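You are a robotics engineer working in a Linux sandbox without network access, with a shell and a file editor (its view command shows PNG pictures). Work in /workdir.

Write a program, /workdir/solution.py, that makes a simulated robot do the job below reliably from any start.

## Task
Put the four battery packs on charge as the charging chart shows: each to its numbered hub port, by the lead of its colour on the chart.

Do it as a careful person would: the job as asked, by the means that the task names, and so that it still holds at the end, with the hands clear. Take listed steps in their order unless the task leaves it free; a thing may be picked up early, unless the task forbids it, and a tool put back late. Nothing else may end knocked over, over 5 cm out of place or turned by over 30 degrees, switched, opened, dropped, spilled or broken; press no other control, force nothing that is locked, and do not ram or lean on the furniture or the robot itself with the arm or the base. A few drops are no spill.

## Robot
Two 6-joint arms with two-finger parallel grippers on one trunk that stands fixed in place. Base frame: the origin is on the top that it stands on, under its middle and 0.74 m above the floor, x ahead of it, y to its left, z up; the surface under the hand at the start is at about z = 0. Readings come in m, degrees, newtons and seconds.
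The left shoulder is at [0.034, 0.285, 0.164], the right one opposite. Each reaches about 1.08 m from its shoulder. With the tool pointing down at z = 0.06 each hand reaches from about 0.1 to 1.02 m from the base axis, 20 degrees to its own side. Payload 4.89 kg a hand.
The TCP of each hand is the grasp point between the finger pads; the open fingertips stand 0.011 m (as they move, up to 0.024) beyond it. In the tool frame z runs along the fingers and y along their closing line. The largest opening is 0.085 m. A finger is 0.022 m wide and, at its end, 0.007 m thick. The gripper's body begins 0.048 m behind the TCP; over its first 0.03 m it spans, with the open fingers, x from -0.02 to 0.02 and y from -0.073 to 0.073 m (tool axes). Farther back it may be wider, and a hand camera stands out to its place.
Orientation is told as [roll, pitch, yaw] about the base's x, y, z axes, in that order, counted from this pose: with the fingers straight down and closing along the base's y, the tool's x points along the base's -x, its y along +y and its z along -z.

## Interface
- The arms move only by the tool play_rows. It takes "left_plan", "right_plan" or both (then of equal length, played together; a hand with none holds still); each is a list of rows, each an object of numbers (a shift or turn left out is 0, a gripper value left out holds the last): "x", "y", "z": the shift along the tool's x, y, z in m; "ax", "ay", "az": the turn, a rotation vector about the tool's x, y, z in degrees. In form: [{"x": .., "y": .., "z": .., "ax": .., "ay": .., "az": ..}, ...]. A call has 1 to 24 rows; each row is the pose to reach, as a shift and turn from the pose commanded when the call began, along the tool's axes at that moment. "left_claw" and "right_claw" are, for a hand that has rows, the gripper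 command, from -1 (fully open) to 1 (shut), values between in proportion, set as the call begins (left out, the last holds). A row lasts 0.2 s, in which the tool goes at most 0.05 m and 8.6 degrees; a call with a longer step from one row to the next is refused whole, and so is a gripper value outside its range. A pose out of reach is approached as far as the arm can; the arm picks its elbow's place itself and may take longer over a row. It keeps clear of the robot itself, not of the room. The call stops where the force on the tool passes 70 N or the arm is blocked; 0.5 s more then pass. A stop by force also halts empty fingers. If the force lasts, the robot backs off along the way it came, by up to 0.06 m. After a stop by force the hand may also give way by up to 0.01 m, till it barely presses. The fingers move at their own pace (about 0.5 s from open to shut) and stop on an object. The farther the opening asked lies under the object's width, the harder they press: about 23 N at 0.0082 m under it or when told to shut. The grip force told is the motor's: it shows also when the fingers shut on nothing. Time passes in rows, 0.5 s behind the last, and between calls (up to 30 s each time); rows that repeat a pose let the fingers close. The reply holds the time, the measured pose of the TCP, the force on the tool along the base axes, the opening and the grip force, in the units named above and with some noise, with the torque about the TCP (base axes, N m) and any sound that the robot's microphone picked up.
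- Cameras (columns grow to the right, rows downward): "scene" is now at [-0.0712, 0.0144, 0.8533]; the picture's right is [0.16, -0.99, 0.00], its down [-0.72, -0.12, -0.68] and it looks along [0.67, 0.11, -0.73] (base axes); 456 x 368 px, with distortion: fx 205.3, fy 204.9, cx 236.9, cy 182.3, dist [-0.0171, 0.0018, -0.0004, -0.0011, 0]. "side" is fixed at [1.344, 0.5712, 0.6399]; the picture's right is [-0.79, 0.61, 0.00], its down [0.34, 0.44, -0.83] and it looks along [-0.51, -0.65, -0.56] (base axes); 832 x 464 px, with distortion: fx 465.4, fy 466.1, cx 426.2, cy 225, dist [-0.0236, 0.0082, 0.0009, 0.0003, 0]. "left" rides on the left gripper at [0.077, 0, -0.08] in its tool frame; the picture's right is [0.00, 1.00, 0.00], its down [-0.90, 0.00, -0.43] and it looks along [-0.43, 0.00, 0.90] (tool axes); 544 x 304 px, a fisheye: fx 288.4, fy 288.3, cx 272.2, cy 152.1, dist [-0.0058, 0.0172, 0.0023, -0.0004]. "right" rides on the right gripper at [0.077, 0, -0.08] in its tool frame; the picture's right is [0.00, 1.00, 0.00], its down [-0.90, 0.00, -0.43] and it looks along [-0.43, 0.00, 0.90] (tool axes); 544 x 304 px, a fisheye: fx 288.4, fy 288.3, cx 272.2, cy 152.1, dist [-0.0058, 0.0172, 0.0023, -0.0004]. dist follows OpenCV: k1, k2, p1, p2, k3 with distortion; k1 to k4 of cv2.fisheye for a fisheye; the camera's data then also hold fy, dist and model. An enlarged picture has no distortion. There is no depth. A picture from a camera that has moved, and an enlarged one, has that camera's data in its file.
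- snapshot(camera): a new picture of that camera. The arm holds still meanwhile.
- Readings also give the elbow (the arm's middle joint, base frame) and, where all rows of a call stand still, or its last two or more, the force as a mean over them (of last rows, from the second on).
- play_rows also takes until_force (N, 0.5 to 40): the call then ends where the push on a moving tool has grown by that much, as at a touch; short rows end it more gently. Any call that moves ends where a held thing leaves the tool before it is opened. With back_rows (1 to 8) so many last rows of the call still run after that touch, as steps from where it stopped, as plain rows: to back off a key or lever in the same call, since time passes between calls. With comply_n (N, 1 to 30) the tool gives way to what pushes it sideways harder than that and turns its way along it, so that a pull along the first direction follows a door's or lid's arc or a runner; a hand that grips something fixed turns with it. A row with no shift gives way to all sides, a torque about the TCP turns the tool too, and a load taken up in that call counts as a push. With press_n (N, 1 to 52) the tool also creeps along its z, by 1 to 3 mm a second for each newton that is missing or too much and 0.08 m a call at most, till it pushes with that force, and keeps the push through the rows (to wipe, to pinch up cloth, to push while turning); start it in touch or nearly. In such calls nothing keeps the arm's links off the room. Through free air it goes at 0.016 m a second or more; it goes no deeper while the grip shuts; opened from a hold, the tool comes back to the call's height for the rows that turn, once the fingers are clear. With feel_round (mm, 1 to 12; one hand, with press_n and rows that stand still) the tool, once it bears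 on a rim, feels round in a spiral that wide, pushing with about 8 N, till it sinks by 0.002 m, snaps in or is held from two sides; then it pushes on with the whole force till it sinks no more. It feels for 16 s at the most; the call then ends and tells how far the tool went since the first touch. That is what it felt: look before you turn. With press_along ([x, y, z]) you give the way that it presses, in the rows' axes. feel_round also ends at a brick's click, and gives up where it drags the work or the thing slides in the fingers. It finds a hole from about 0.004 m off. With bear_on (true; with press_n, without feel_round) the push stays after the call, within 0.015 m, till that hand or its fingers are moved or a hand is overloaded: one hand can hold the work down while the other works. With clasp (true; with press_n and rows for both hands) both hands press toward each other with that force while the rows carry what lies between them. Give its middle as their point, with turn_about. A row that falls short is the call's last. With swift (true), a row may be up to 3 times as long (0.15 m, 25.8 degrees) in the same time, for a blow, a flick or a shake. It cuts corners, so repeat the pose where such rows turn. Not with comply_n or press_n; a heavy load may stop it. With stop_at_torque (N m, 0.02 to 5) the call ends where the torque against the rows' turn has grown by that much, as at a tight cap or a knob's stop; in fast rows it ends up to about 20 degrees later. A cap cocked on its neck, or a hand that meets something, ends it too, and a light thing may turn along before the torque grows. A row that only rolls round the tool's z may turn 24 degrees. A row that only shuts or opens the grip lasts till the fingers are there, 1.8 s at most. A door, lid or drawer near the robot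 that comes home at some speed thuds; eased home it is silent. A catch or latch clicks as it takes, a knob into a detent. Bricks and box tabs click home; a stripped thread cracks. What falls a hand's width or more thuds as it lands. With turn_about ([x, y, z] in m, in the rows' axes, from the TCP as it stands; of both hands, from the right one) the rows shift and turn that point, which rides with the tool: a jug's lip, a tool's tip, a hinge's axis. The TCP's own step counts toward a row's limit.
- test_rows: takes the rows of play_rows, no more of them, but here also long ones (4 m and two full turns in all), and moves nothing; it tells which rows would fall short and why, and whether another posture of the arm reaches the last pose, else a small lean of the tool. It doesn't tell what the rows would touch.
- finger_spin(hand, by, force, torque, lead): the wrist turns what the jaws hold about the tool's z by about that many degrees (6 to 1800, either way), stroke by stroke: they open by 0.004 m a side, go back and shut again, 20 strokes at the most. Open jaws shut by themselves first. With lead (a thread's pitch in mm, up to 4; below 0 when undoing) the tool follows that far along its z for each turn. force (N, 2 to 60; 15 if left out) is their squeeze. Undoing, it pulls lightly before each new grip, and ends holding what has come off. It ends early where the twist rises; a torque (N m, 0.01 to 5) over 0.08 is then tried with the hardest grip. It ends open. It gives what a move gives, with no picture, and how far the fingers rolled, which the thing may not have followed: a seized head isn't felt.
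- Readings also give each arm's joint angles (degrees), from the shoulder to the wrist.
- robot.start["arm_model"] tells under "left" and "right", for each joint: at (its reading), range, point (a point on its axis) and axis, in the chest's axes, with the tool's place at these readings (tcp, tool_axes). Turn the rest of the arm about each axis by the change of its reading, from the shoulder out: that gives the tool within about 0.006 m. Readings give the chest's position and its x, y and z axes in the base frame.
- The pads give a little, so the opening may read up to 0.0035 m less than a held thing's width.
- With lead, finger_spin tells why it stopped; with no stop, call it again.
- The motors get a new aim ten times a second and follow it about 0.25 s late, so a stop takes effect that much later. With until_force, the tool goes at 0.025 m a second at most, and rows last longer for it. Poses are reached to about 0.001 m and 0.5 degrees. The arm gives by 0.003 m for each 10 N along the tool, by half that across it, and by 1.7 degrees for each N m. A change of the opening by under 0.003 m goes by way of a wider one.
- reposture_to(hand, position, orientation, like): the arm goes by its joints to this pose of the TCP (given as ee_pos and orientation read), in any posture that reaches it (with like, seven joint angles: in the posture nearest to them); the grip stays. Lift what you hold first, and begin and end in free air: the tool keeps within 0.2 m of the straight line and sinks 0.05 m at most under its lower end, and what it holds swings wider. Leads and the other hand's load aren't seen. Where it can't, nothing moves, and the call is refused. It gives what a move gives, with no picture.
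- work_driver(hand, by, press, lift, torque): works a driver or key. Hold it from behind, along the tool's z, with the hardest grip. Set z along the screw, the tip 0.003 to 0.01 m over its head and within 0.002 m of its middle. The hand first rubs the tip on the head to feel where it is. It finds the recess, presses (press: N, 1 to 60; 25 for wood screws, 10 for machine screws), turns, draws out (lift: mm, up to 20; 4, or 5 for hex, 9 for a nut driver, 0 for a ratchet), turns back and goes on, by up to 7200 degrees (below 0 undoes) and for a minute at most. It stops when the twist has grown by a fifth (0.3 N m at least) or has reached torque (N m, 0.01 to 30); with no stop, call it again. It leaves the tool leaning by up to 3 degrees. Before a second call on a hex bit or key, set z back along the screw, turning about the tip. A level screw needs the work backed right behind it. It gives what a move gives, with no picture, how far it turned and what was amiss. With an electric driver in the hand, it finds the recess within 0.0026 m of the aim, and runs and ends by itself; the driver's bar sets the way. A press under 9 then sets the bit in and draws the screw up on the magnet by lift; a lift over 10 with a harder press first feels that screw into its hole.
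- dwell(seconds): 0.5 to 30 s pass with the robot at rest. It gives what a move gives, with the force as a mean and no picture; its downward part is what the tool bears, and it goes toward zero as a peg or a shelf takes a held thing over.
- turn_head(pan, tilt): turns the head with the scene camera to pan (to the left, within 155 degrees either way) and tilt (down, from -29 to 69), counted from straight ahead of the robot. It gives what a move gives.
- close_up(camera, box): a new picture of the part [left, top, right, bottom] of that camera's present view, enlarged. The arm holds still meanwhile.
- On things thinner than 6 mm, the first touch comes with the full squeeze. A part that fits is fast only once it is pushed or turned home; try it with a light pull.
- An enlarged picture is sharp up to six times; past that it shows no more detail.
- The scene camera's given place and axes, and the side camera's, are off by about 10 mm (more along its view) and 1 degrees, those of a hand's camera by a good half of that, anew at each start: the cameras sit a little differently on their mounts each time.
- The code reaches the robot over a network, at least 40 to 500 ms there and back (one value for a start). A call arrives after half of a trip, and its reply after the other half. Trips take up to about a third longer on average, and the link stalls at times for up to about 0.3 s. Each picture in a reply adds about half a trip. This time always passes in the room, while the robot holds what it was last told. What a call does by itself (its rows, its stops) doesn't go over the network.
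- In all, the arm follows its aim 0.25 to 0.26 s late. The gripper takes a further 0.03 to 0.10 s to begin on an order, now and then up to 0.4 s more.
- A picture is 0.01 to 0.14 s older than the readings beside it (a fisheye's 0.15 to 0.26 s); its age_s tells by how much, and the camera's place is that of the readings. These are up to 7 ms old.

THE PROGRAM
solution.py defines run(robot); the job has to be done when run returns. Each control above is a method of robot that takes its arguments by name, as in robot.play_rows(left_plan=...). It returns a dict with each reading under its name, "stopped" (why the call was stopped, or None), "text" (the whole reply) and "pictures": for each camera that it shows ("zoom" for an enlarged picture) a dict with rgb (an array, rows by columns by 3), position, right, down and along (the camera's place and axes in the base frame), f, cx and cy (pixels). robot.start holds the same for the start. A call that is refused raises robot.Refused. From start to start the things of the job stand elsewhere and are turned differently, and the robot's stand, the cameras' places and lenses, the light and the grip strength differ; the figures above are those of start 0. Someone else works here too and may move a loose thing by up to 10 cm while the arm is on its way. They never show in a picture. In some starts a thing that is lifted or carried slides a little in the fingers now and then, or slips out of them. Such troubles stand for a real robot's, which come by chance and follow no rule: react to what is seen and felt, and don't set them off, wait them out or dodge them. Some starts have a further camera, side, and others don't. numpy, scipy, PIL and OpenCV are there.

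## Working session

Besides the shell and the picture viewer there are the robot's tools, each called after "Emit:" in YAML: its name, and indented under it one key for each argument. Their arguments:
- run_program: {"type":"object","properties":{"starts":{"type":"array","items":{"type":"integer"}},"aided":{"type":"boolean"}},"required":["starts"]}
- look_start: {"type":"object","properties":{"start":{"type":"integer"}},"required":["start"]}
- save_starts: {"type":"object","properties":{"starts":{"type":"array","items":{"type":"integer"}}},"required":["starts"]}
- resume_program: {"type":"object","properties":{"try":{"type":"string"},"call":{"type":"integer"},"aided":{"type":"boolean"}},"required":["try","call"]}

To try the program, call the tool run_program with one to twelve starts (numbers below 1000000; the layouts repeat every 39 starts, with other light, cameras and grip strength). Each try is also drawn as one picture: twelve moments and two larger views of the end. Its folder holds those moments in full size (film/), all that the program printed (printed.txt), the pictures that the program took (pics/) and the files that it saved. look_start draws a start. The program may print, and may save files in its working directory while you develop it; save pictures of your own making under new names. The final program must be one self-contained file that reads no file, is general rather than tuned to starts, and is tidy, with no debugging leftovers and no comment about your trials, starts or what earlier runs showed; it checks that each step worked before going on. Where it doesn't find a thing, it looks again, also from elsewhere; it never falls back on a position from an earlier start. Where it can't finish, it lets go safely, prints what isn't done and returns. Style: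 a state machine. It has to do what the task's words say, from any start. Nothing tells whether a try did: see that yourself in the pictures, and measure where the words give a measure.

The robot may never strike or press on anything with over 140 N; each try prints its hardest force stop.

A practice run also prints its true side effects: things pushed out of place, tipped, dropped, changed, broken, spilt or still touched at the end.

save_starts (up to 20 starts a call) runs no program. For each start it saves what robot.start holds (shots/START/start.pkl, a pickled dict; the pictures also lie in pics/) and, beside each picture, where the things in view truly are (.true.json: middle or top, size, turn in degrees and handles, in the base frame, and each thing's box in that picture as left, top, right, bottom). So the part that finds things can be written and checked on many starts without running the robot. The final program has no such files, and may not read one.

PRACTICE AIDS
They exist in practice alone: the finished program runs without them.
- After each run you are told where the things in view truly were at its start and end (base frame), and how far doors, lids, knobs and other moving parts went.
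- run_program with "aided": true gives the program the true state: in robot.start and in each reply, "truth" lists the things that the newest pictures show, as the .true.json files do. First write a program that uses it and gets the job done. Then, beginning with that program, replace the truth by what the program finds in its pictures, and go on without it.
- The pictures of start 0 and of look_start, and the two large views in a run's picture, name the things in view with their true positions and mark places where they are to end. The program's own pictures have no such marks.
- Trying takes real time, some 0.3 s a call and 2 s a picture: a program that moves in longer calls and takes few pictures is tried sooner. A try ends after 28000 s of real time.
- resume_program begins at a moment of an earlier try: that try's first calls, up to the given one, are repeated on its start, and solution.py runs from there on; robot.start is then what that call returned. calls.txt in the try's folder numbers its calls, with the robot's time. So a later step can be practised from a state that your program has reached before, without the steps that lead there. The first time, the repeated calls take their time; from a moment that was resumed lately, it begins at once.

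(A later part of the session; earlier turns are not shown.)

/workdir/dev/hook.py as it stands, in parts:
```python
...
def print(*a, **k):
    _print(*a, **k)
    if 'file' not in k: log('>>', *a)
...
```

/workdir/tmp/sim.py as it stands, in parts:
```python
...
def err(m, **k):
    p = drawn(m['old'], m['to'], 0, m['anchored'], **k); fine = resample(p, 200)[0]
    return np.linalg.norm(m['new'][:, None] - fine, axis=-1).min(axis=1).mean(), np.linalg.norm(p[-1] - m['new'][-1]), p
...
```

```bash
cd /workdir && cat dev/hook.py dev/build.sh dev/views.py dev/lean.py && cat tmp/cords.py && cat tmp/sim.py && ls runs && nproc && free -g
```

```text
# ======== practice only ========
import pickle, time, traceback
np.set_printoptions(precision=4, suppress=True, linewidth=200)
_LOG = open('log.txt', 'w'); _KNOWN = {}; _N = [0]; _STATE = ['']; _VIEWS = {}
def log(*a): print(*a, file=_LOG, flush=True)
_print = print
def print(*a, **k):
    _print(*a, **k)
    if 'file' not in k: log('>>', *a)
_call = Link.call
def call(self, control, **k):
    r = _call(self, control, **k); _N[0] += 1
    for t in r.get('truth', []): _KNOWN[t['name']] = t
    x = [l for l in r['text'].split('\n') if 'heard' in l or 'leant' in l or 'felt' in l or 'feel' in l]
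    if x or (r.get('stopped') and 'as much as was asked' not in r['stopped']): log('      !', _N[0], control, r.get('stopped'), x)
    return r
Link.call = call
_look = Arm.look
def look(self, **k):
    v = _look(self, **k)
    tag = '%03d_%s' % (_N[0], _STATE[0])
    _VIEWS[tag] = dict(picture=v.picture, tcp=v.tcp, axes=v.axes, mount=v.mount, truth={k: t for k, t in _KNOWN.items()})
    return v
Arm.look = look
_push = Arm.push
def push(self, shift, force, **k):
    p = self.tcp; r = _push(self, shift, force, **k)
    log('      push', _N[0], shift * 1000, force, 'from', p, 'went', (self.tcp - p) * 1000, 'F', self.reading('wrist_force'), bool(r['stopped']), 'gap', self.gap)
    return r
Arm.push = push
def _truth(plug):
    t = _KNOWN.get(str(plug))
    if not t: return ''
    yaw = t['yaw'] - 90; c = np.array(t['centre']) + heading(yaw) * (plug.kind.tip[0] - 0.008) / 2
    return 'true %s yaw %.0f tilt %s z %s' % (c, yaw, t['tilt'], t['foot_top_z'])
def _trace(name):
    f = getattr(Job, name)
    def g(self):
        _STATE[0] = name; t0 = time.process_time()
        log('[%d t=%.0f] %s %s' % (_N[0], self.link.readings['time_s'], name, self.arm.name))
        r = f(self)
        if name == 'overview': log('      loose', ['%s%s %.3f %.3f %.0f m%.2f' % (p.colour[0], p.kind.name[0].upper(), *p.middle[:2], p.yaw, p.match) for p in self.loose], 'seated', sorted(c[0] + k.name[0].upper() for c, k in self.seated))
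        if name == 'inspect': log('      %s %s yaw %.1f m%.2f' % (self.plug, self.plug.middle, self.plug.yaw, self.plug.match), _truth(self.plug), self.grip)
        if name == 'grasp': log('      gap', self.arm.gap, self.arm.reading('finger_force'), 'offset', self.offset)
        if name in ('grasp', 'carry') and HELD_LOOKS: _STATE[0] = name + '_held'; self.arm.look(at=self.arm.tcp + 0.022 * self.arm.axes[:, 2], span=0.06); log('      ', _truth(self.plug), 'tcp', self.arm.tcp, 'F', self.arm.reading('wrist_force'))
        if name in ('make_room', 'tidy_up', 'look_for_leaflet'): log('      ', self.leaflet)
        if name == 'calibrate_hand': log('      ', self.hub, self.facing, self.arm.mount, self.other.mount)
        return r
    g.__name__ = name; setattr(Job, name, g)
HELD_LOOKS = True
for _n in 'look_for_leaflet look_for_station calibrate_hand read_plan make_room overview choose inspect grasp carry insert release shift lay_down recover tidy_up'.split():
    if hasattr(Job, _n): _trace(_n)
def run(robot):
    try: Job(robot).run()
    except Exception: log(traceback.format_exc()); raise
    finally: pickle.dump(_VIEWS, open('views.pkl', 'wb'))
cat src/*.py > main.py
cat main.py dev/hook.py > solution.py
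import pickle, sys, cv2, numpy as np
sys.path.insert(0, '/workdir')
import main as M
def load(run):
    V = pickle.load(open('/workdir/runs/%s/views.pkl' % run, 'rb'))
    out = {}
    for k, v in V.items():
        w = M.View(v['picture'], v['tcp'], v['axes'], v['mount']); w.truth = v['truth']; out[k] = w
    return out
def mont(imgs, cols, name='/workdir/tmp/a.png', labels=None):
    imgs = [np.ascontiguousarray(np.clip(i, 0, 255).astype(np.uint8)) for i in imgs]
    h = max(i.shape[0] for i in imgs); w = max(i.shape[1] for i in imgs)
    rows = -(-len(imgs) // cols); out = np.zeros((rows * h, cols * w, 3), np.uint8)
    for n, i in enumerate(imgs):
        if i.ndim == 2: i = np.dstack([i] * 3)
        i = i.copy()
        if labels: cv2.putText(i, str(labels[n]), (3, 13), 0, 0.45, (255, 255, 0), 1)
        out[n // cols * h:n // cols * h + i.shape[0], n % cols * w:n % cols * w + i.shape[1]] = i
    cv2.imwrite(name, out[..., ::-1])
if __name__ == '__main__':
    V = load(sys.argv[1]); cols = int(sys.argv[2]); scale = float(sys.argv[3])
    keys = [k for k in V if any(p in k for p in sys.argv[4:])]
    mont([cv2.resize(V[k].picture['rgb'], None, fx=scale, fy=scale, interpolation=cv2.INTER_AREA) for k in keys], cols, labels=keys)
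    print(keys)
import sys, pickle; sys.path.insert(0,'/workdir/dev')
from views import *
from main import *
np.set_printoptions(precision=3, suppress=True)
class R:
    def __init__(s, n): s.start = pickle.load(open('/workdir/shots/%d/start.pkl' % n, 'rb'))
def parts(arm, tcp, axes):
    angles = arm.rest.copy()
    angles[-1] += arm.side * np.radians(tool_yaw(axes) - tool_yaw(arm.rest_axes))
    for _ in range(100):
        place, rotation, pivots, hinges = arm.forward(angles)
        error = np.r_[tcp - place, 0.3 * Rotation.from_matrix(axes @ rotation.T).as_rotvec()]
        if np.linalg.norm(error) < 3e-4: break
        J = np.vstack([np.cross(hinges, place - pivots).T, 0.3 * hinges.T])
        step = J.T @ np.linalg.solve(J @ J.T + 1e-4 * np.eye(6), error)
        angles = np.clip(angles + step * min(1.0, 0.3 / np.abs(step).max()), *arm.limits.T)
    shoulder, elbow, wrist = pivots[1:4]
    upper_end = elbow + hinges[1] * ((shoulder - elbow) @ hinges[1])
    return np.degrees(angles), shoulder, upper_end, elbow, wrist, np.linalg.norm(error)
if __name__ == '__main__':
  for s, tcp, yaw, tilt, cy, cx in [(4, (.9352,-.1834,.041), 34, 10, -.086, .47), (4, (.9307,-.188,.0264), 31, 10, -.086, .47), (19, (.867,-.053,.115), 0, 0, -.039,.47), (24, (.873,.039,.115),0,0,-.05,.461), (32,(.943,-.19,.05),45,10,-.1,.461)]:
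    arm = Arm(Link(R(s)), 'right')
    V = load('012_start%d' % s); rd = None
    for k in V:
        if 'read_plan' in k: rd = rd or read_chart(V[k], Stand(np.array([.41, -.05 if s != 32 else -.1, STAND_TOP]), 0.0))
    a, sh, ue, el, wr, err = parts(arm, np.array(tcp), tool_axes(yaw, tilt))
    print(s, 'j', a, 'sh', sh, 'ue', ue, 'el', el, 'wr', wr, 'err %.4f' % err)
    print('   chart', rd[0], [t for n, t in V[k].truth.items() if 'chart' in n or 'leaflet' in n])
    for name, st in (('chart', rd[0]), ('leaflet', Stand(np.array([.277, .085, .262]), 180.))):
        P = st.points(); print('   ', name, [round(float(segment_distance(P, a_, b_).min()), 3) for a_, b_ in ((sh, ue), (ue, el), (el, wr))], P[np.argmin(segment_distance(P, sh, ue))])
import sys; sys.path.insert(0,'/workdir/dev')
from views import *
from main import *
from scipy.sparse import coo_matrix
from scipy.sparse.csgraph import dijkstra
from scipy.optimize import brentq
from scipy.ndimage import uniform_filter1d

def trace_cord(patch, colour, start, end):
    shown = cv2.GaussianBlur(np.clip(patch.maps[colour], 0, 1).astype(np.float32), (0, 0), 1.0)[::2, ::2]
    toll = 1.0 / (0.02 + np.clip(shown - 0.2, 0, 1) + 0.1 * patch.coloured()[::2, ::2]).ravel()
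    points = patch.points[::2, ::2]
    index = np.arange(toll.size).reshape(points.shape[:2])
    pairs = [(index[:, 1:], index[:, :-1]), (index[1:], index[:-1]), (index[1:, 1:], index[:-1, :-1]), (index[1:, :-1], index[:-1, 1:])]
    a, b = (np.concatenate([pair[i].ravel() for pair in pairs]) for i in (0, 1))
    points = points.reshape(-1, 3)
    graph = coo_matrix(((toll[a] + toll[b]) * np.linalg.norm(points[a] - points[b], axis=1), (a, b)), (toll.size,) * 2)
    first, last = (np.argmin(np.linalg.norm(points - p, axis=1)) for p in (start, end))
    before = dijkstra(graph, False, last, return_predecessors=True)[1]
    path = [first]
    while path[-1] != last: path.append(before[path[-1]])
    return uniform_filter1d(points[path], 5, axis=0, mode='nearest')[::3]

def bend(a, b, L=0.44, back=0.02):
    t = np.linspace(0, 1, 45)[:, None]
    def curve(k):
        p, q = a.middle + heading(a.yaw) * back, b.middle + heading(b.yaw) * back
        return (1 - t) ** 3 * p + 3 * t * (1 - t) ** 2 * (p + k * heading(a.yaw)) + 3 * t * t * (1 - t) * (q + k * heading(b.yaw)) + t ** 3 * q
    return min((curve(k) for k in np.arange(0, .35, .005)), key=lambda c: abs(np.linalg.norm(np.diff(c, axis=0), axis=1).sum() - L))

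def true_plugs(v):
    out = {}
    for n, t in v.truth.items():
        if n.endswith('plug'):
            z, col, _ = n.split(); k = LARGE if z == 'large' else SMALL
            out[col, k] = Plug(col, k, np.array(t['centre']), t['yaw'] - 90)
    return out
if __name__ == '__main__':
    ims = []; lab = []
    for s in map(int, sys.argv[1].split(',')):
        V = load('012_start%d' % s); prev = None
        for k in [k for k in V if 'overview' in k]:
            v = V[k]
            if abs(v.tcp[1] + .03) > .12: continue
            P = true_plugs(v)
            key = sorted((c, kk.name) for (c, kk), p in P.items() if p.middle[2] > .02)
            if key == prev: continue
            prev = key
            patch = Patch(v, np.array([.90, v.tcp[1] - .05, .003]), .36, .76, .001); im = np.ascontiguousarray(v.sample(patch.points).astype(np.uint8))
            px = lambda c: np.int32(((c - patch.points[0, 0]) / .001)[:, 1::-1]).copy()
            for c in COLOURS:
                if (c, LARGE) not in P or (c, SMALL) not in P: continue
                a, b = P[c, LARGE], P[c, SMALL]
                tr = trace_cord(patch, c, *(v.slide_to_height(p.middle + heading(p.yaw) * .02, .003) for p in (a, b)))
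                cv2.polylines(im, [px(tr)], False, (0, 0, 0), 1)
                if max(a.middle[2], b.middle[2]) > .02: cv2.polylines(im, [px(bend(a, b, .42))], False, (255, 255, 255), 1)
            ims.append(cv2.resize(im, None, fx=.8, fy=.8, interpolation=cv2.INTER_AREA)); lab.append('%d %s' % (s, k))
    mont(ims, 3, labels=lab)
import sys, time; sys.path.insert(0,'/workdir/tmp')
from cords import *
import pickle, os
def resample(line, n):
    run = np.r_[0, np.cumsum(np.linalg.norm(np.diff(line, axis=0), axis=1))]
    return np.array([np.interp(np.linspace(0, run[-1], n), run, c) for c in line.T]).T, run[-1]
if not os.path.exists('/workdir/tmp/moves.pkl'):
    moves = []
    for run in ['010_start0'] + ['012_start%d' % s for s in (4, 8, 9, 12, 13, 14, 19, 24, 32, 37)]:
        V = load(run); ks = [k for k in V if 'overview' in k]; groups = []
        for k in ks:
            if groups and int(k[:3]) - int(groups[-1][-1][:3]) < 5: groups[-1].append(k)
            else: groups.append([k])
        states = []
        for g in groups:
            P = true_plugs(V[g[-1]]); T = {}
            for c in COLOURS:
                if (c, LARGE) not in P or (c, SMALL) not in P: continue
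                a, b = P[c, LARGE], P[c, SMALL]; v = min((V[k] for k in g), key=lambda v: abs(v.tcp[1] - (a.middle[1] + b.middle[1]) / 2))
                patch = Patch(v, np.array([.91, v.tcp[1], .003]), .38, .86, .001)
                tr = trace_cord(patch, c, *(v.slide_to_height(p.middle + heading(p.yaw) * .02, .003) for p in (a, b)))
                for p, order in ((a, 1), (b, -1)):
                    if p.middle[2] > .02:
                        z = np.maximum(.003, .028 - np.maximum(np.arange(len(tr)) * .0065 - .015, 0) * .25)[::order]
                        tr = np.array([v.slide_to_height(q, max(h, q[2])) for q, h in zip(tr, z)])
                line, L = resample(np.vstack([a.middle, tr, b.middle])[:, :2], 25)
                T[c] = (a, b, line, L)
            states.append(T)
        for s0, s1 in zip(states, states[1:]):
            for c in s0:
                if c in s1 and min(s0[c][3], s1[c][3]) > .44:
                    for e in (0, 1):
                        if s0[c][e].middle[2] < .02 < s1[c][e].middle[2]:
                            o = 1 if e == 0 else -1
                            moves.append(dict(run=run, c=c, old=s0[c][2][::o], new=s1[c][2][::o], to=s1[c][e].middle[:2], anchored=s0[c][1 - e].middle[2] > .02, L=(s0[c][3], s1[c][3])))
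    pickle.dump(moves, open('/workdir/tmp/moves.pkl', 'wb'))
moves = pickle.load(open('/workdir/tmp/moves.pkl', 'rb'))
LEN = .48
def drawn(line, to, yaw, anchored, stiff=.15, plugw=4, eps=.003, rest=0.0, free=0):
    old = line[:, 0] + 1j * line[:, 1]; step = LEN / (len(line) - 1)
    hold = np.ones(len(line) - 1); hold[-2:] = 300 if anchored else plugw; hold[:free] = 0
    begin = np.unwrap(np.r_[np.radians(yaw), np.angle(np.diff(old))]); was = np.diff(begin)[1:] * rest
    def shape(a): return complex(*to[:2]) + np.cumsum(step * np.exp(1j * np.r_[np.radians(yaw), a]))
    def work(a):
        slip = shape(a) - old[1:]; size = np.hypot(np.abs(slip), eps); b = np.diff(np.r_[np.radians(yaw), a]) - was
        pull = np.cumsum((hold * slip / size)[::-1])[::-1][1:]
        return hold @ size + stiff * b @ b, np.real(np.conj(pull) * 1j * step * np.exp(1j * a)) + 2 * stiff * (b - np.r_[b[1:], 0])
    r = minimize(work, begin[2:], jac=True, method='L-BFGS-B'); p = np.r_[complex(*to[:2]), shape(r.x)]
    return np.c_[p.real, p.imag]
def err(m, **k):
    p = drawn(m['old'], m['to'], 0, m['anchored'], **k); fine = resample(p, 200)[0]
    return np.linalg.norm(m['new'][:, None] - fine, axis=-1).min(axis=1).mean(), np.linalg.norm(p[-1] - m['new'][-1]), p
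if __name__ == '__main__':
    print(len(moves), np.percentile([m['L'] for m in moves], [10, 50, 90]))
    for stiff in (.3, .6, 1.2, 2.5):
        for plugw in (1, 3, 8):
            for rest, free in ((0, 0), (0, 6), (.4, 6)):
                t = time.time(); e = np.array([err(m, stiff=stiff, plugw=plugw, rest=rest, free=free)[:2] for m in moves]) * 1000
                print(stiff, plugw, rest, free, 'mean %.1f p90 %.1f  end mean %.1f p90 %.1f  %.0f ms' % (e[:, 0].mean(), np.percentile(e[:, 0], 90), e[:, 1].mean(), np.percentile(e[:, 1], 90), (time.time() - t) * 1000 / len(moves)))
003_start0
004_start0
005_start0
006_start0
007_start0
008_start0
009_start12
009_start14
009_start16
009_start21
009_start32
009_start37
009_start4
009_start8
010_start0
011_start0
012_start12
012_start13
012_start14
012_start19
012_start22
012_start24
012_start32
012_start37
012_start38
012_start4
012_start8
012_start9
013_start19
2
               total        used        free      shared  buff/cache   available
Mem:               3           0           3           0           0           3
Swap:              0           0           0
```

View /workdir/start0/pics/000_side.png

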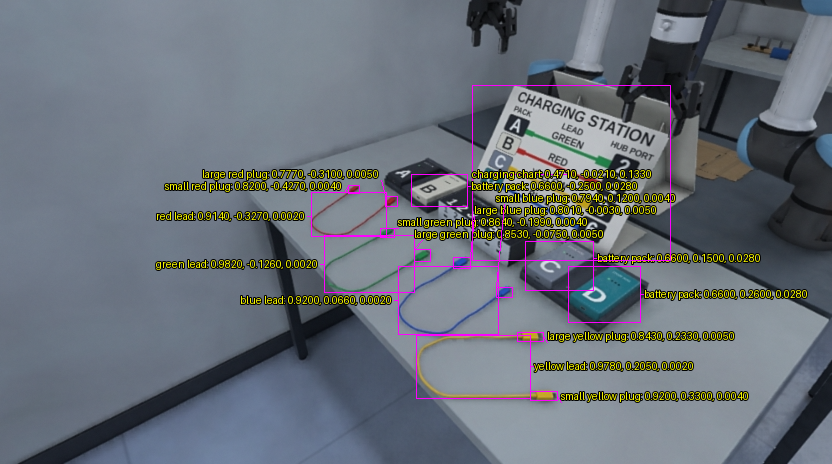

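```bash
cd /workdir && ls runs/012_start8 runs/013_start19 && cat runs/012_start8/log.txt | cut -c1-220 | head -120; python tmp/cords.py 4,8
```

```text
runs/012_start8:
calls.txt
film
film.png
log.txt
pics
printed.txt
solution.py
views.pkl

runs/013_start19:
calls.txt
film
film.png
pics
printed.txt
solution.py
[0 t=0] look_for_leaflet right
       Stand(top=array([ 0.2209, -0.1073,  0.262 ]), yaw=np.float64(182.5))
[8 t=10] look_for_station right
[13 t=18] calibrate_hand right
       [ 0.7101 -0.1     0.06  ] -0.10491103432523509 [0.0008 0.0028 0.0052 0.0031 0.0005 0.0054] [0. 0. 0. 0. 0. 0.]
[29 t=38] read_plan right
>> read_plan: the chart could not be read
[41 t=50] recover right
      push 43 [ 0.  0. 25.] 10 from [ 0.7062 -0.1918  0.1708] went [-0.9  0.  24.9] F [ 1.3 -0.2  0.1] False gap 0.0853
[44 t=54] calibrate_hand right
       [ 0.7103 -0.0999  0.06  ] -0.1864827014241239 [ 0.0008  0.0018  0.0052 -0.0009  0.0001  0.0069] [0. 0. 0. 0. 0. 0.]
[63 t=81] read_plan right
>> chart: pack A by the green lead to port 2, pack B by the red lead to port 4, pack C by the yellow lead to port 3, pack D by the blue lead to port 6
[68 t=92] calibrate_hand left
       [ 0.7099 -0.1     0.06  ] -0.04877894664341573 [ 0.0008  0.0018  0.0052 -0.0009  0.0001  0.0069] [ 0.0019 -0.0056  0.0042 -0.0063  0.0006 -0.0017]
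[88 t=127] make_room right
       Stand(top=array([0.2771, 0.0828, 0.262 ]), yaw=np.float64(179.5))
[108 t=162] overview right
      loose ['gL 0.873 -0.108 -1 m0.91', 'gS 0.871 -0.232 -1 m0.85', 'rL 0.921 -0.297 -5 m0.89', 'rS 0.910 -0.420 -4 m0.89', 'yS 0.783 0.182 1 m0.85', 'bL 0.876 -0.172 -3 m0.90', 'bS 0.883 -0.048 -3 m0.89'] seated []
[115 t=171] choose right
[115 t=171] inspect right
      large green plug [ 0.8731 -0.1073  0.0045] yaw -0.8 m0.92 true [ 0.8727 -0.108   0.005 ] yaw -1 tilt 90 z [0.0, 0.009] Grip(point=array([ 0.8791, -0.1074,  0.0045]), yaw=np.float64(-0.78956776089899), tilt=10, widt
[118 t=177] grasp right
      push 123 [ -0.  -0. -20.] 3 from [ 0.8756 -0.107   0.0417] went [ -0.6   0.2 -16.1] F [-0.1  0.6  0.2] True gap 0.0262
      gap 0.016 29.6 offset [-0.0026  0.     -0.0225]
       true [ 0.8727 -0.107   0.005 ] yaw -1 tilt 90 z [0.0, 0.009] tcp [ 0.8757 -0.1067  0.027 ] F [ 0.1  1.4 -0.1]
[127 t=188] carry right
       true [ 0.7658 -0.155   0.052 ] yaw 0 tilt 91 z [0.047, 0.057] tcp [ 0.7688 -0.1552  0.0741] F [ 0.1  0.2 -0.4]
[131 t=193] insert right
      ! 136 play_rows stopped in row 10 (right hand): the force on the tool changed by as much as was asked; the commanded pose now lies on the row's line, as far along as the tool got ['heard: snap']
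      push 136 [-19.5      0.0166  -0.    ] 16 from [ 0.7613 -0.1544  0.05  ] went [-14.5  -0.2   0.6] F [ 1.  -0.3 -0.4] True gap 0.016
[136 t=200] release right
      push 138 [ 0.  0. 25.] 6 from [ 0.747  -0.1532  0.0506] went [-1.  -1.4 24.8] F [ 0.1 -0.1  0.4] False gap 0.0242
[139 t=204] overview right
      loose ['gS 0.871 -0.232 -3 m0.85', 'rL 0.922 -0.297 -5 m0.89', 'rS 0.910 -0.420 -5 m0.89', 'yS 0.783 0.181 2 m0.86', 'bL 0.876 -0.173 -3 m0.90', 'bS 0.883 -0.048 -4 m0.87'] seated ['gL']
[146 t=212] choose right
[146 t=212] inspect right
      large blue plug [ 0.876  -0.1715  0.0045] yaw -3.1 m0.93 true [ 0.8767 -0.172   0.005 ] yaw -3 tilt 90 z [0.0, 0.009] Grip(point=array([ 0.882 , -0.1718,  0.0045]), yaw=np.float64(-3.055655285666006), tilt=10, widt
[149 t=218] grasp right
      push 154 [ -0.  -0. -20.] 3 from [ 0.8786 -0.1718  0.0417] went [ -0.4  -1.4 -16.4] F [-0.3  0.1 -0.4] True gap 0.0259
      gap 0.0159 30.0 offset [-0.003  0.    -0.022]
       true [ 0.8767 -0.173   0.005 ] yaw -3 tilt 90 z [0.0, 0.01] tcp [ 0.879  -0.1729  0.0265] F [-0.4  0.3  0.7]
[158 t=229] carry right
       true [ 0.7668 -0.009   0.051 ] yaw 0 tilt 90 z [0.046, 0.056] tcp [ 0.7698 -0.0091  0.0724] F [0.7 0.  0.1]
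[162 t=235] insert right
      ! 166 play_rows None ['heard: snap']
      push 167 [-19.5      0.0166  -0.    ] 16 from [ 0.7629 -0.0103  0.0497] went [-15.2   0.   -0.3] F [-3.7 -0.4  2.6] False gap 0.0159
[167 t=242] release right
      push 169 [ 0.  0. 25.] 6 from [ 0.7486 -0.0106  0.0493] went [ 0.2  0.2 25. ] F [ 0.2 -0.3  0.1] False gap 0.0238
[170 t=246] overview right
      loose ['gS 0.869 -0.234 22 m0.88', 'rL 0.922 -0.297 -5 m0.89', 'rS 0.910 -0.420 -5 m0.89', 'yS 0.783 0.181 2 m0.86', 'bS 0.872 -0.035 25 m0.82'] seated ['bL', 'gL']
[177 t=256] choose right
[177 t=256] inspect right
      large red plug [ 0.9208 -0.2964  0.0045] yaw -4.5 m0.93 true [ 0.9217 -0.2961  0.005 ] yaw -5 tilt 90 z [0.0, 0.009] Grip(point=array([ 0.9268, -0.2969,  0.0045]), yaw=np.float64(-4.513644675676488), tilt=10, width
[180 t=262] grasp right
      push 185 [ -0.  -0. -20.] 3 from [ 0.9235 -0.2962  0.0417] went [  0.3  -1.1 -16.1] F [ 0.5 -0.5  0.8] True gap 0.0263
      gap 0.0159 29.6 offset [-0.0031  0.     -0.022 ]
       true [ 0.9217 -0.2971  0.005 ] yaw -5 tilt 91 z [0.0, 0.01] tcp [ 0.9239 -0.2972  0.0265] F [-0.6 -0.9  0.2]
[189 t=274] carry right
       true [ 0.7678 -0.082   0.051 ] yaw 0 tilt 92 z [0.045, 0.056] tcp [ 0.7698 -0.0819  0.0721] F [ 0.7 -0.2 -0.7]
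[193 t=281] insert right
      ! 198 play_rows None ['heard: snap']
      push 199 [-19.5      0.0166  -0.    ] 16 from [ 0.763  -0.0814  0.0505] went [-15.9  -0.8  -1.2] F [ 0.6 -0.4 -1.5] False gap 0.0159
[199 t=289] release right
      push 201 [ 0.  0. 25.] 6 from [ 0.7471 -0.0822  0.0493] went [-0.4 -0.1 24.6] F [0.3 0.2 0. ] False gap 0.0241
[202 t=293] overview right
      loose ['gS 0.869 -0.234 22 m0.89', 'rS 0.905 -0.415 72 m0.87', 'yS 0.783 0.181 2 m0.85', 'bS 0.871 -0.035 25 m0.82'] seated ['bL', 'gL', 'rL']
[209 t=302] choose right
[209 t=302] inspect right
      small red plug [ 0.905  -0.4141  0.0045] yaw 71.6 m0.88 true [ 0.9048 -0.4135  0.004 ] yaw 71 tilt 90 z [0.0, 0.009] Grip(point=array([ 0.9063, -0.4103,  0.0045]), yaw=np.float64(71.57694713487422), tilt=10, width=
[212 t=308] grasp right
      push 219 [ -0.  -0. -20.] 3 from [ 0.9048 -0.4143  0.0425] went [ -0.1  -0.3 -16.9] F [ 0.  -0.1 -0.2] True gap 0.0228
      gap 0.0128 29.5 offset [-0.0006  0.     -0.0223]
       true [ 0.9048 -0.4135  0.004 ] yaw 72 tilt 90 z [0.0, 0.009] tcp [ 0.905  -0.4135  0.0266] F [ 0.2 -0.5 -0.1]
[223 t=322] carry right
       true [ 0.7635 -0.301   0.05  ] yaw 0 tilt 90 z [0.046, 0.054] tcp [ 0.7632 -0.3007  0.0722] F [-0.8  0.5  0.5]
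[227 t=328] insert right
      ! 232 play_rows stopped in row 9 (right hand): the force on the tool changed by as much as was asked; the commanded pose now lies on the row's line, as far along as the tool got ['heard: snap']
      push 232 [-17.       0.0145  -0.    ] 16 from [ 0.7555 -0.2993  0.05  ] went [-12.4  -0.5   0.2] F [ 1.6 -0.6  1.4] True gap 0.0128
[232 t=335] release right
      push 234 [ 0.  0. 25.] 6 from [ 0.7426 -0.2997  0.0495] went [-0.3  0.8 26. ] F [ 0.9 -0.1 -0.5] False gap 0.0211
[235 t=339] overview right
      loose ['gS 0.868 -0.234 22 m0.88', 'yS 0.782 0.181 1 m0.86', 'bS 0.871 -0.035 25 m0.82'] seated ['bL', 'gL', 'rL', 'rS']
[242 t=347] choose right
[242 t=347] inspect right
      small green plug [ 0.8676 -0.2333  0.0045] yaw 21.6 m0.88 true [ 0.8685 -0.2332  0.004 ] yaw 22 tilt 90 z [0.0, 0.009] Grip(point=array([ 0.8713, -0.2318,  0.0045]), yaw=np.float64(21.616163563799603), tilt=10, wid
[245 t=352] grasp right
      push 249 [ -0.  -0. -20.] 3 from [ 0.8681 -0.2332  0.0408] went [ -0.2   0.7 -15.1] F [-0.6  0.5  0.5] True gap 0.023
      gap 0.0127 29.6 offset [ 0.0009  0.     -0.0221]
       true [ 0.8675 -0.2332  0.004 ] yaw 22 tilt 91 z [0.0, 0.009] tcp [ 0.8666 -0.2334  0.0264] F [-0.8 -0.7  1.1]
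[253 t=363] carry right
       true [ 0.7635 -0.409   0.051 ] yaw 0 tilt 91 z [0.047, 0.056] tcp [ 0.7616 -0.4088  0.0734] F [-0.7 -0.2  0.7]
[257 t=369] insert right
      ! 260 play_rows stopped in row 9 (right hand): the force on the tool changed by as much as was asked; the commanded pose now lies on the row's line, as far along as the tool got ['heard: snap']
      push 260 [-17.       0.0145  -0.    ] 16 from [ 0.7538 -0.41    0.05  ] went [-12.4   0.2   0.1] F [ 1.1 -0.1 -0.9] True gap 0.0127
[260 t=374] release right
      push 262 [ 0.  0. 25.] 6 from [ 0.7418 -0.4086  0.0502] went [ 0.1 -0.3 24.8] F [0.  0.3 0.3] False gap 0.0209
[263 t=378] overview right
      loose ['yS 0.783 0.181 1 m0.86', 'bS 0.849 -0.011 -24 m0.89'] seated ['bL', 'gL', 'gS', 'rL', 'rS']
[270 t=386] choose right
[271 t=391] make_room left
       Stand(top=array([ 0.2783, -0.0885,  0.262 ]), yaw=np.float64(179.0))
[291 t=424] overview left
      loose ['yL 0.783 0.181 2 m0.91', 'yS 0.776 0.305 2 m0.87', 'bS 0.849 -0.011 -22 m0.89'] seated ['bL', 'gL', 'gS', 'rL', 'rS']
[295 t=428] choose left
[295 t=428] inspect left
      small blue plug [ 0.8489 -0.0099  0.0045] yaw -22.3 m0.90 true [ 0.8485 -0.0108  0.004 ] yaw -23 tilt 90 z [0.0, 0.009] Grip(point=array([ 0.8526, -0.0115,  0.0045]), yaw=np.float64(-22.253359020478683), tilt=10, w
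[298 t=433] grasp left
      push 303 [ -0.  -0. -20.] 3 from [ 0.8496 -0.0103  0.0411] went [  0.5  -0.6 -15.3] F [-1.1 -0.1  0.3] True gap 0.0226
      gap 0.0128 29.8 offset [-0.0026  0.     -0.0223]
       true [ 0.8495 -0.0098  0.004 ] yaw -22 tilt 90 z [0.0, 0.009] tcp [ 0.8513 -0.011   0.0266] F [ 0.3 -0.9  0.4]
[307 t=444] carry left
       true [0.7605 0.208  0.05  ] yaw 0 tilt 90 z [0.046, 0.054] tcp [0.7633 0.2074 0.072 ] F [ 0.7 -0.5  0.1]
[311 t=451] insert left
      ! 315 play_rows stopped in row 9 (left hand): the force on the tool changed by as much as was asked; the commanded pose now lies on the row's line, as far along as the tool got ['heard: snap']
      push 315 [-17.       0.0145  -0.    ] 16 from [0.7578 0.2101 0.0503] went [-12.4   0.1  -0.1] F [ 1.6 -1.  -0.2] True gap 0.0128
[315 t=456] release left
      push 317 [ 0.  0. 25.] 6 from [0.7455 0.2111 0.0505] went [-0.8 -1.1 25.5] F [ 0.2 -0.4  0.5] False gap 0.0205
[318 t=460] overview left
      loose ['yS 0.775 0.305 2 m0.88', 'yL 0.783 0.180 3 m0.73'] seated ['bL', 'bS', 'gL', 'gS', 'rL', 'rS']
```

View /workdir/tmp/a.png

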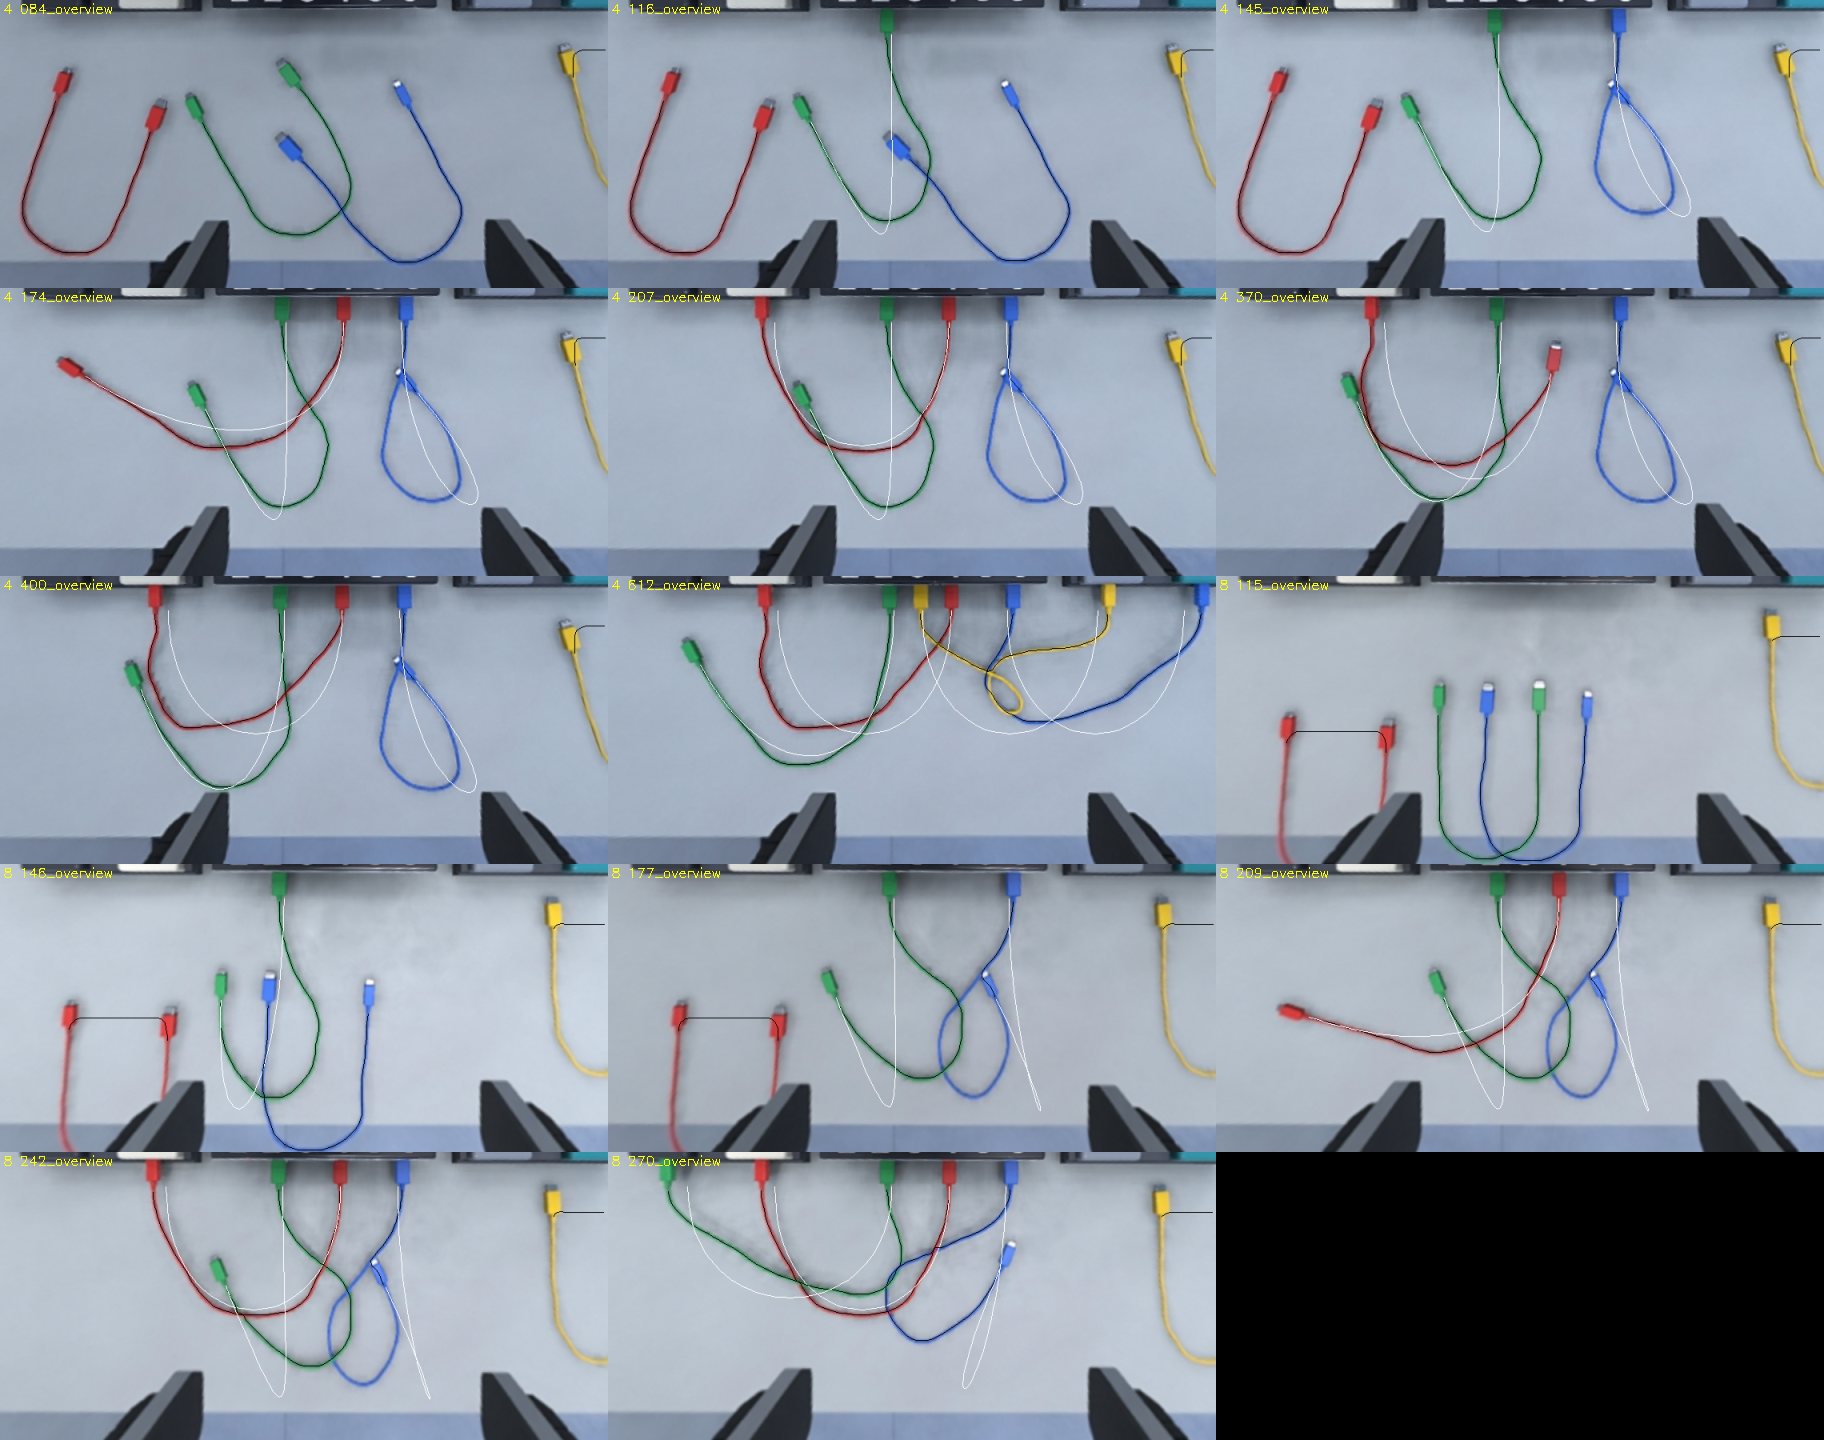

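```bash
cd /workdir && cat > solution.py <<'EOF'
def run(robot):
    for box in ([0,0,304,304],[240,0,544,304],[0,0,544,304],[0,0,272,240],[60,0,484,240],[400,20,500,120]):
        p = robot.close_up(camera="right", box=box)["pictures"]["zoom"]
        print(box, p["rgb"].shape, {k: v for k, v in p.items() if k != "rgb"})
    p = robot.start["pictures"]["right"]; print({k: v for k, v in p.items() if k != "rgb"})
EOF
cat > tmp/tune.py <<'EOF'
from sim import *
import sim
for LEN in (.47,.48):
  sim.LEN = LEN
  for stiff, plugw, rest, free in [(2.5,8,.4,6),(4,12,.4,6),(4,12,.7,6),(2.5,8,.7,6),(2.5,8,.7,3),(6,20,.6,6),(6,20,.6,0),(4,20,.6,4),(4,8,.6,4),(10,30,.6,4)]:
    t = time.time(); e = np.array([err(m, stiff=stiff, plugw=plugw, rest=rest, free=free)[:2] for m in moves]) * 1000
    print(LEN, stiff, plugw, rest, free, 'mean %.1f p90 %.1f  end mean %.1f p90 %.1f  %.0f ms' % (e[:, 0].mean(), np.percentile(e[:, 0], 90), e[:, 1].mean(), np.percentile(e[:, 1], 90), (time.time() - t) * 1000 / len(moves)))
EOF
cd tmp && OMP_NUM_THREADS=1 python tune.py; cd ..; grep -c snap runs/012_*/log.txt | tr '\n' ' '; grep -c '] insert' runs/012_*/log.txt | tr '\n' ' '
```

```text
0.47 2.5 8 0.4 6 mean 8.6 p90 16.4  end mean 5.9 p90 22.2  11 ms
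0.47 4 12 0.4 6 mean 8.3 p90 16.8  end mean 5.5 p90 20.2  11 ms
0.47 4 12 0.7 6 mean 8.2 p90 16.2  end mean 4.8 p90 15.5  9 ms
0.47 2.5 8 0.7 6 mean 7.9 p90 14.3  end mean 4.9 p90 16.3  11 ms
0.47 2.5 8 0.7 3 mean 8.0 p90 14.3  end mean 4.9 p90 16.5  10 ms
0.47 6 20 0.6 6 mean 8.9 p90 18.6  end mean 4.4 p90 16.8  8 ms
0.47 6 20 0.6 0 mean 8.8 p90 18.5  end mean 4.4 p90 16.8  9 ms
0.47 4 20 0.6 4 mean 8.5 p90 17.0  end mean 4.3 p90 12.6  10 ms
0.47 4 8 0.6 4 mean 8.5 p90 17.7  end mean 8.6 p90 18.8  11 ms
0.47 10 30 0.6 4 mean 9.8 p90 19.9  end mean 4.7 p90 16.3  8 ms
0.48 2.5 8 0.4 6 mean 8.7 p90 16.3  end mean 6.1 p90 24.5  13 ms
0.48 4 12 0.4 6 mean 8.4 p90 17.3  end mean 5.8 p90 22.4  11 ms
0.48 4 12 0.7 6 mean 8.1 p90 16.7  end mean 5.0 p90 14.3  10 ms
0.48 2.5 8 0.7 6 mean 8.0 p90 14.8  end mean 5.2 p90 16.0  11 ms
0.48 2.5 8 0.7 3 mean 8.1 p90 14.6  end mean 5.3 p90 16.6  11 ms
0.48 6 20 0.6 6 mean 8.7 p90 18.3  end mean 4.6 p90 16.1  9 ms
0.48 6 20 0.6 0 mean 8.7 p90 18.1  end mean 4.7 p90 16.1  9 ms
0.48 4 20 0.6 4 mean 8.4 p90 16.7  end mean 4.6 p90 13.7  10 ms
0.48 4 8 0.6 4 mean 8.5 p90 18.2  end mean 8.7 p90 19.6  10 ms
0.48 10 30 0.6 4 mean 9.6 p90 19.5  end mean 4.9 p90 17.0  8 ms
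runs/012_start12/log.txt:8 runs/012_start13/log.txt:8 runs/012_start14/log.txt:8 runs/012_start19/log.txt:8 runs/012_start22/log.txt:0 runs/012_start24/log.txt:7 runs/012_start32/log.txt:9 runs/012_start37/log.txt:8 runs/012_start38/log.txt:0 runs/012_start4/log.txt:8 runs/012_start8/log.txt:8 runs/012_start9/log.txt:7 runs/012_start12/log.txt:8 runs/012_start13/log.txt:8 runs/012_start14/log.txt:8 runs/012_start19/log.txt:8 runs/012_start22/log.txt:0 runs/012_start24/log.txt:7 runs/012_start32/log.txt:9 runs/012_start37/log.txt:8 runs/012_start38/log.txt:0 runs/012_start4/log.txt:8 runs/012_start8/log.txt:8 runs/012_start9/log.txt:7 
```

Emit:
run_program:
  starts: [0]
  aided: true

```text
start 0: the program ran to its end; ended at 2 s after 6 calls; force stops 0; side effects: none; picture: runs/014_start0/film.png
truly, at the start (base frame, m): green lead middle [0.982, -0.126, 0.002]; large green plug middle [0.853, -0.075, 0.005], turned 95.0 degrees; small green plug middle [0.864, -0.199, 0.004], turned 95.0 degrees; red lead middle [0.914, -0.327, 0.002]; large red plug middle [0.777, -0.31, 0.005], turned 110.0 degrees; small red plug middle [0.82, -0.427, 0.004], turned 110.0 degrees; yellow lead middle [0.978, 0.205, 0.002]; large yellow plug middle [0.843, 0.233, 0.005], turned 52.0 degrees; small yellow plug middle [0.92, 0.33, 0.004], turned 52.0 degrees; blue lead middle [0.92, 0.066, 0.002]; large blue plug middle [0.801, -0.003, 0.005], turned 93.0 degrees; small blue plug middle [0.794, 0.12, 0.004], turned 93.0 degrees; battery pack middle [0.66, 0.15, 0.028], turned 90.0 degrees; charging chart middle [0.471, -0.021, 0.133], turned 92.0 degrees; battery pack middle [0.66, 0.26, 0.028], turned 90.0 degrees; battery pack middle [0.66, -0.25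, 0.028], turned 90.0 degrees
truly, at the end (base frame, m): green lead middle [0.982, -0.126, 0.002]; large green plug middle [0.853, -0.075, 0.005], turned 95.0 degrees; small green plug middle [0.864, -0.199, 0.004], turned 95.0 degrees; red lead middle [0.914, -0.327, 0.002]; large red plug middle [0.777, -0.31, 0.005], turned 110.0 degrees; small red plug middle [0.82, -0.427, 0.004], turned 110.0 degrees; yellow lead middle [0.978, 0.205, 0.002]; large yellow plug middle [0.843, 0.233, 0.005], turned 52.0 degrees; small yellow plug middle [0.92, 0.33, 0.004], turned 52.0 degrees; blue lead middle [0.92, 0.066, 0.002]; large blue plug middle [0.801, -0.003, 0.005], turned 93.0 degrees; small blue plug middle [0.794, 0.12, 0.004], turned 93.0 degrees; battery pack middle [0.66, 0.15, 0.028], turned 90.0 degrees; charging chart middle [0.471, -0.021, 0.133], turned 92.0 degrees; battery pack middle [0.66, 0.26, 0.028], turned 90.0 degrees; battery pack middle [0.66, -0.25, 0.028], turned 90.0 degrees
[0, 0, 304, 304] (544, 544, 3) {'position': array([ 0.4157, -0.2684,  0.4483]), 'right': array([-6.e-04,  1.e+00,  1.e-03]), 'down': array([9.018e-01, 1.000e-04, 4.321e-01]), 'along': array([ 0.4321,  0.0012, -0.9018]), 'f': 311.2, 'cx': 496.3, 'cy': 272.0, 'age_s': 0.204}
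[240, 0, 544, 304] (544, 544, 3) {'position': array([ 0.4157, -0.2684,  0.4483]), 'right': array([-8.e-04,  1.e+00,  9.e-04]), 'down': array([9.018e-01, 4.000e-04, 4.322e-01]), 'along': array([ 0.4322,  0.0011, -0.9018]), 'f': 311.6, 'cx': 47.9, 'cy': 272.1, 'age_s': 0.195}
[0, 0, 544, 304] (544, 544, 3) {'position': array([ 0.4157, -0.2685,  0.4483]), 'right': array([-8.e-04,  1.e+00,  8.e-04]), 'down': array([9.017e-01, 4.000e-04, 4.324e-01]), 'along': array([ 0.4324,  0.0011, -0.9017]), 'f': 174.0, 'cx': 272.2, 'cy': 271.9, 'age_s': 0.176}
[0, 0, 272, 240] (544, 544, 3) {'position': array([ 0.4157, -0.2685,  0.4483]), 'right': array([-8.e-04,  1.e+00,  8.e-04]), 'down': array([9.017e-01, 3.000e-04, 4.324e-01]), 'along': array([ 0.4324,  0.0011, -0.9017]), 'f': 347.7, 'cx': 544.1, 'cy': 344.1, 'age_s': 0.191}
[60, 0, 484, 240] (544, 544, 3) {'position': array([ 0.4157, -0.2685,  0.4484]), 'right': array([-8.e-04,  1.e+00,  8.e-04]), 'down': array([9.017e-01, 4.000e-04, 4.324e-01]), 'along': array([ 0.4324,  0.0011, -0.9017]), 'f': 266.8, 'cx': 272.1, 'cy': 317.6, 'age_s': 0.192}
[400, 20, 500, 120] (544, 544, 3) {'position': array([ 0.4157, -0.2685,  0.4484]), 'right': array([-8.e-04,  1.e+00,  8.e-04]), 'down': array([9.017e-01, 4.000e-04, 4.325e-01]), 'along': array([ 0.4325,  0.0011, -0.9017]), 'f': 868.5, 'cx': -414.6, 'cy': 601.8, 'age_s': 0.173}
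{'position': array([ 0.4157, -0.2685,  0.4484]), 'right': array([-8.e-04,  1.e+00,  8.e-04]), 'down': array([9.017e-01, 4.000e-04, 4.325e-01]), 'along': array([ 0.4325,  0.0011, -0.9017]), 'f': 288.4, 'cx': 272.2, 'cy': 152.1, 'fy': 288.3, 'dist': array([-0.0058,  0.0172,  0.0023, -0.0004]), 'model': 'fisheye', 'age_s': 0.186}
```

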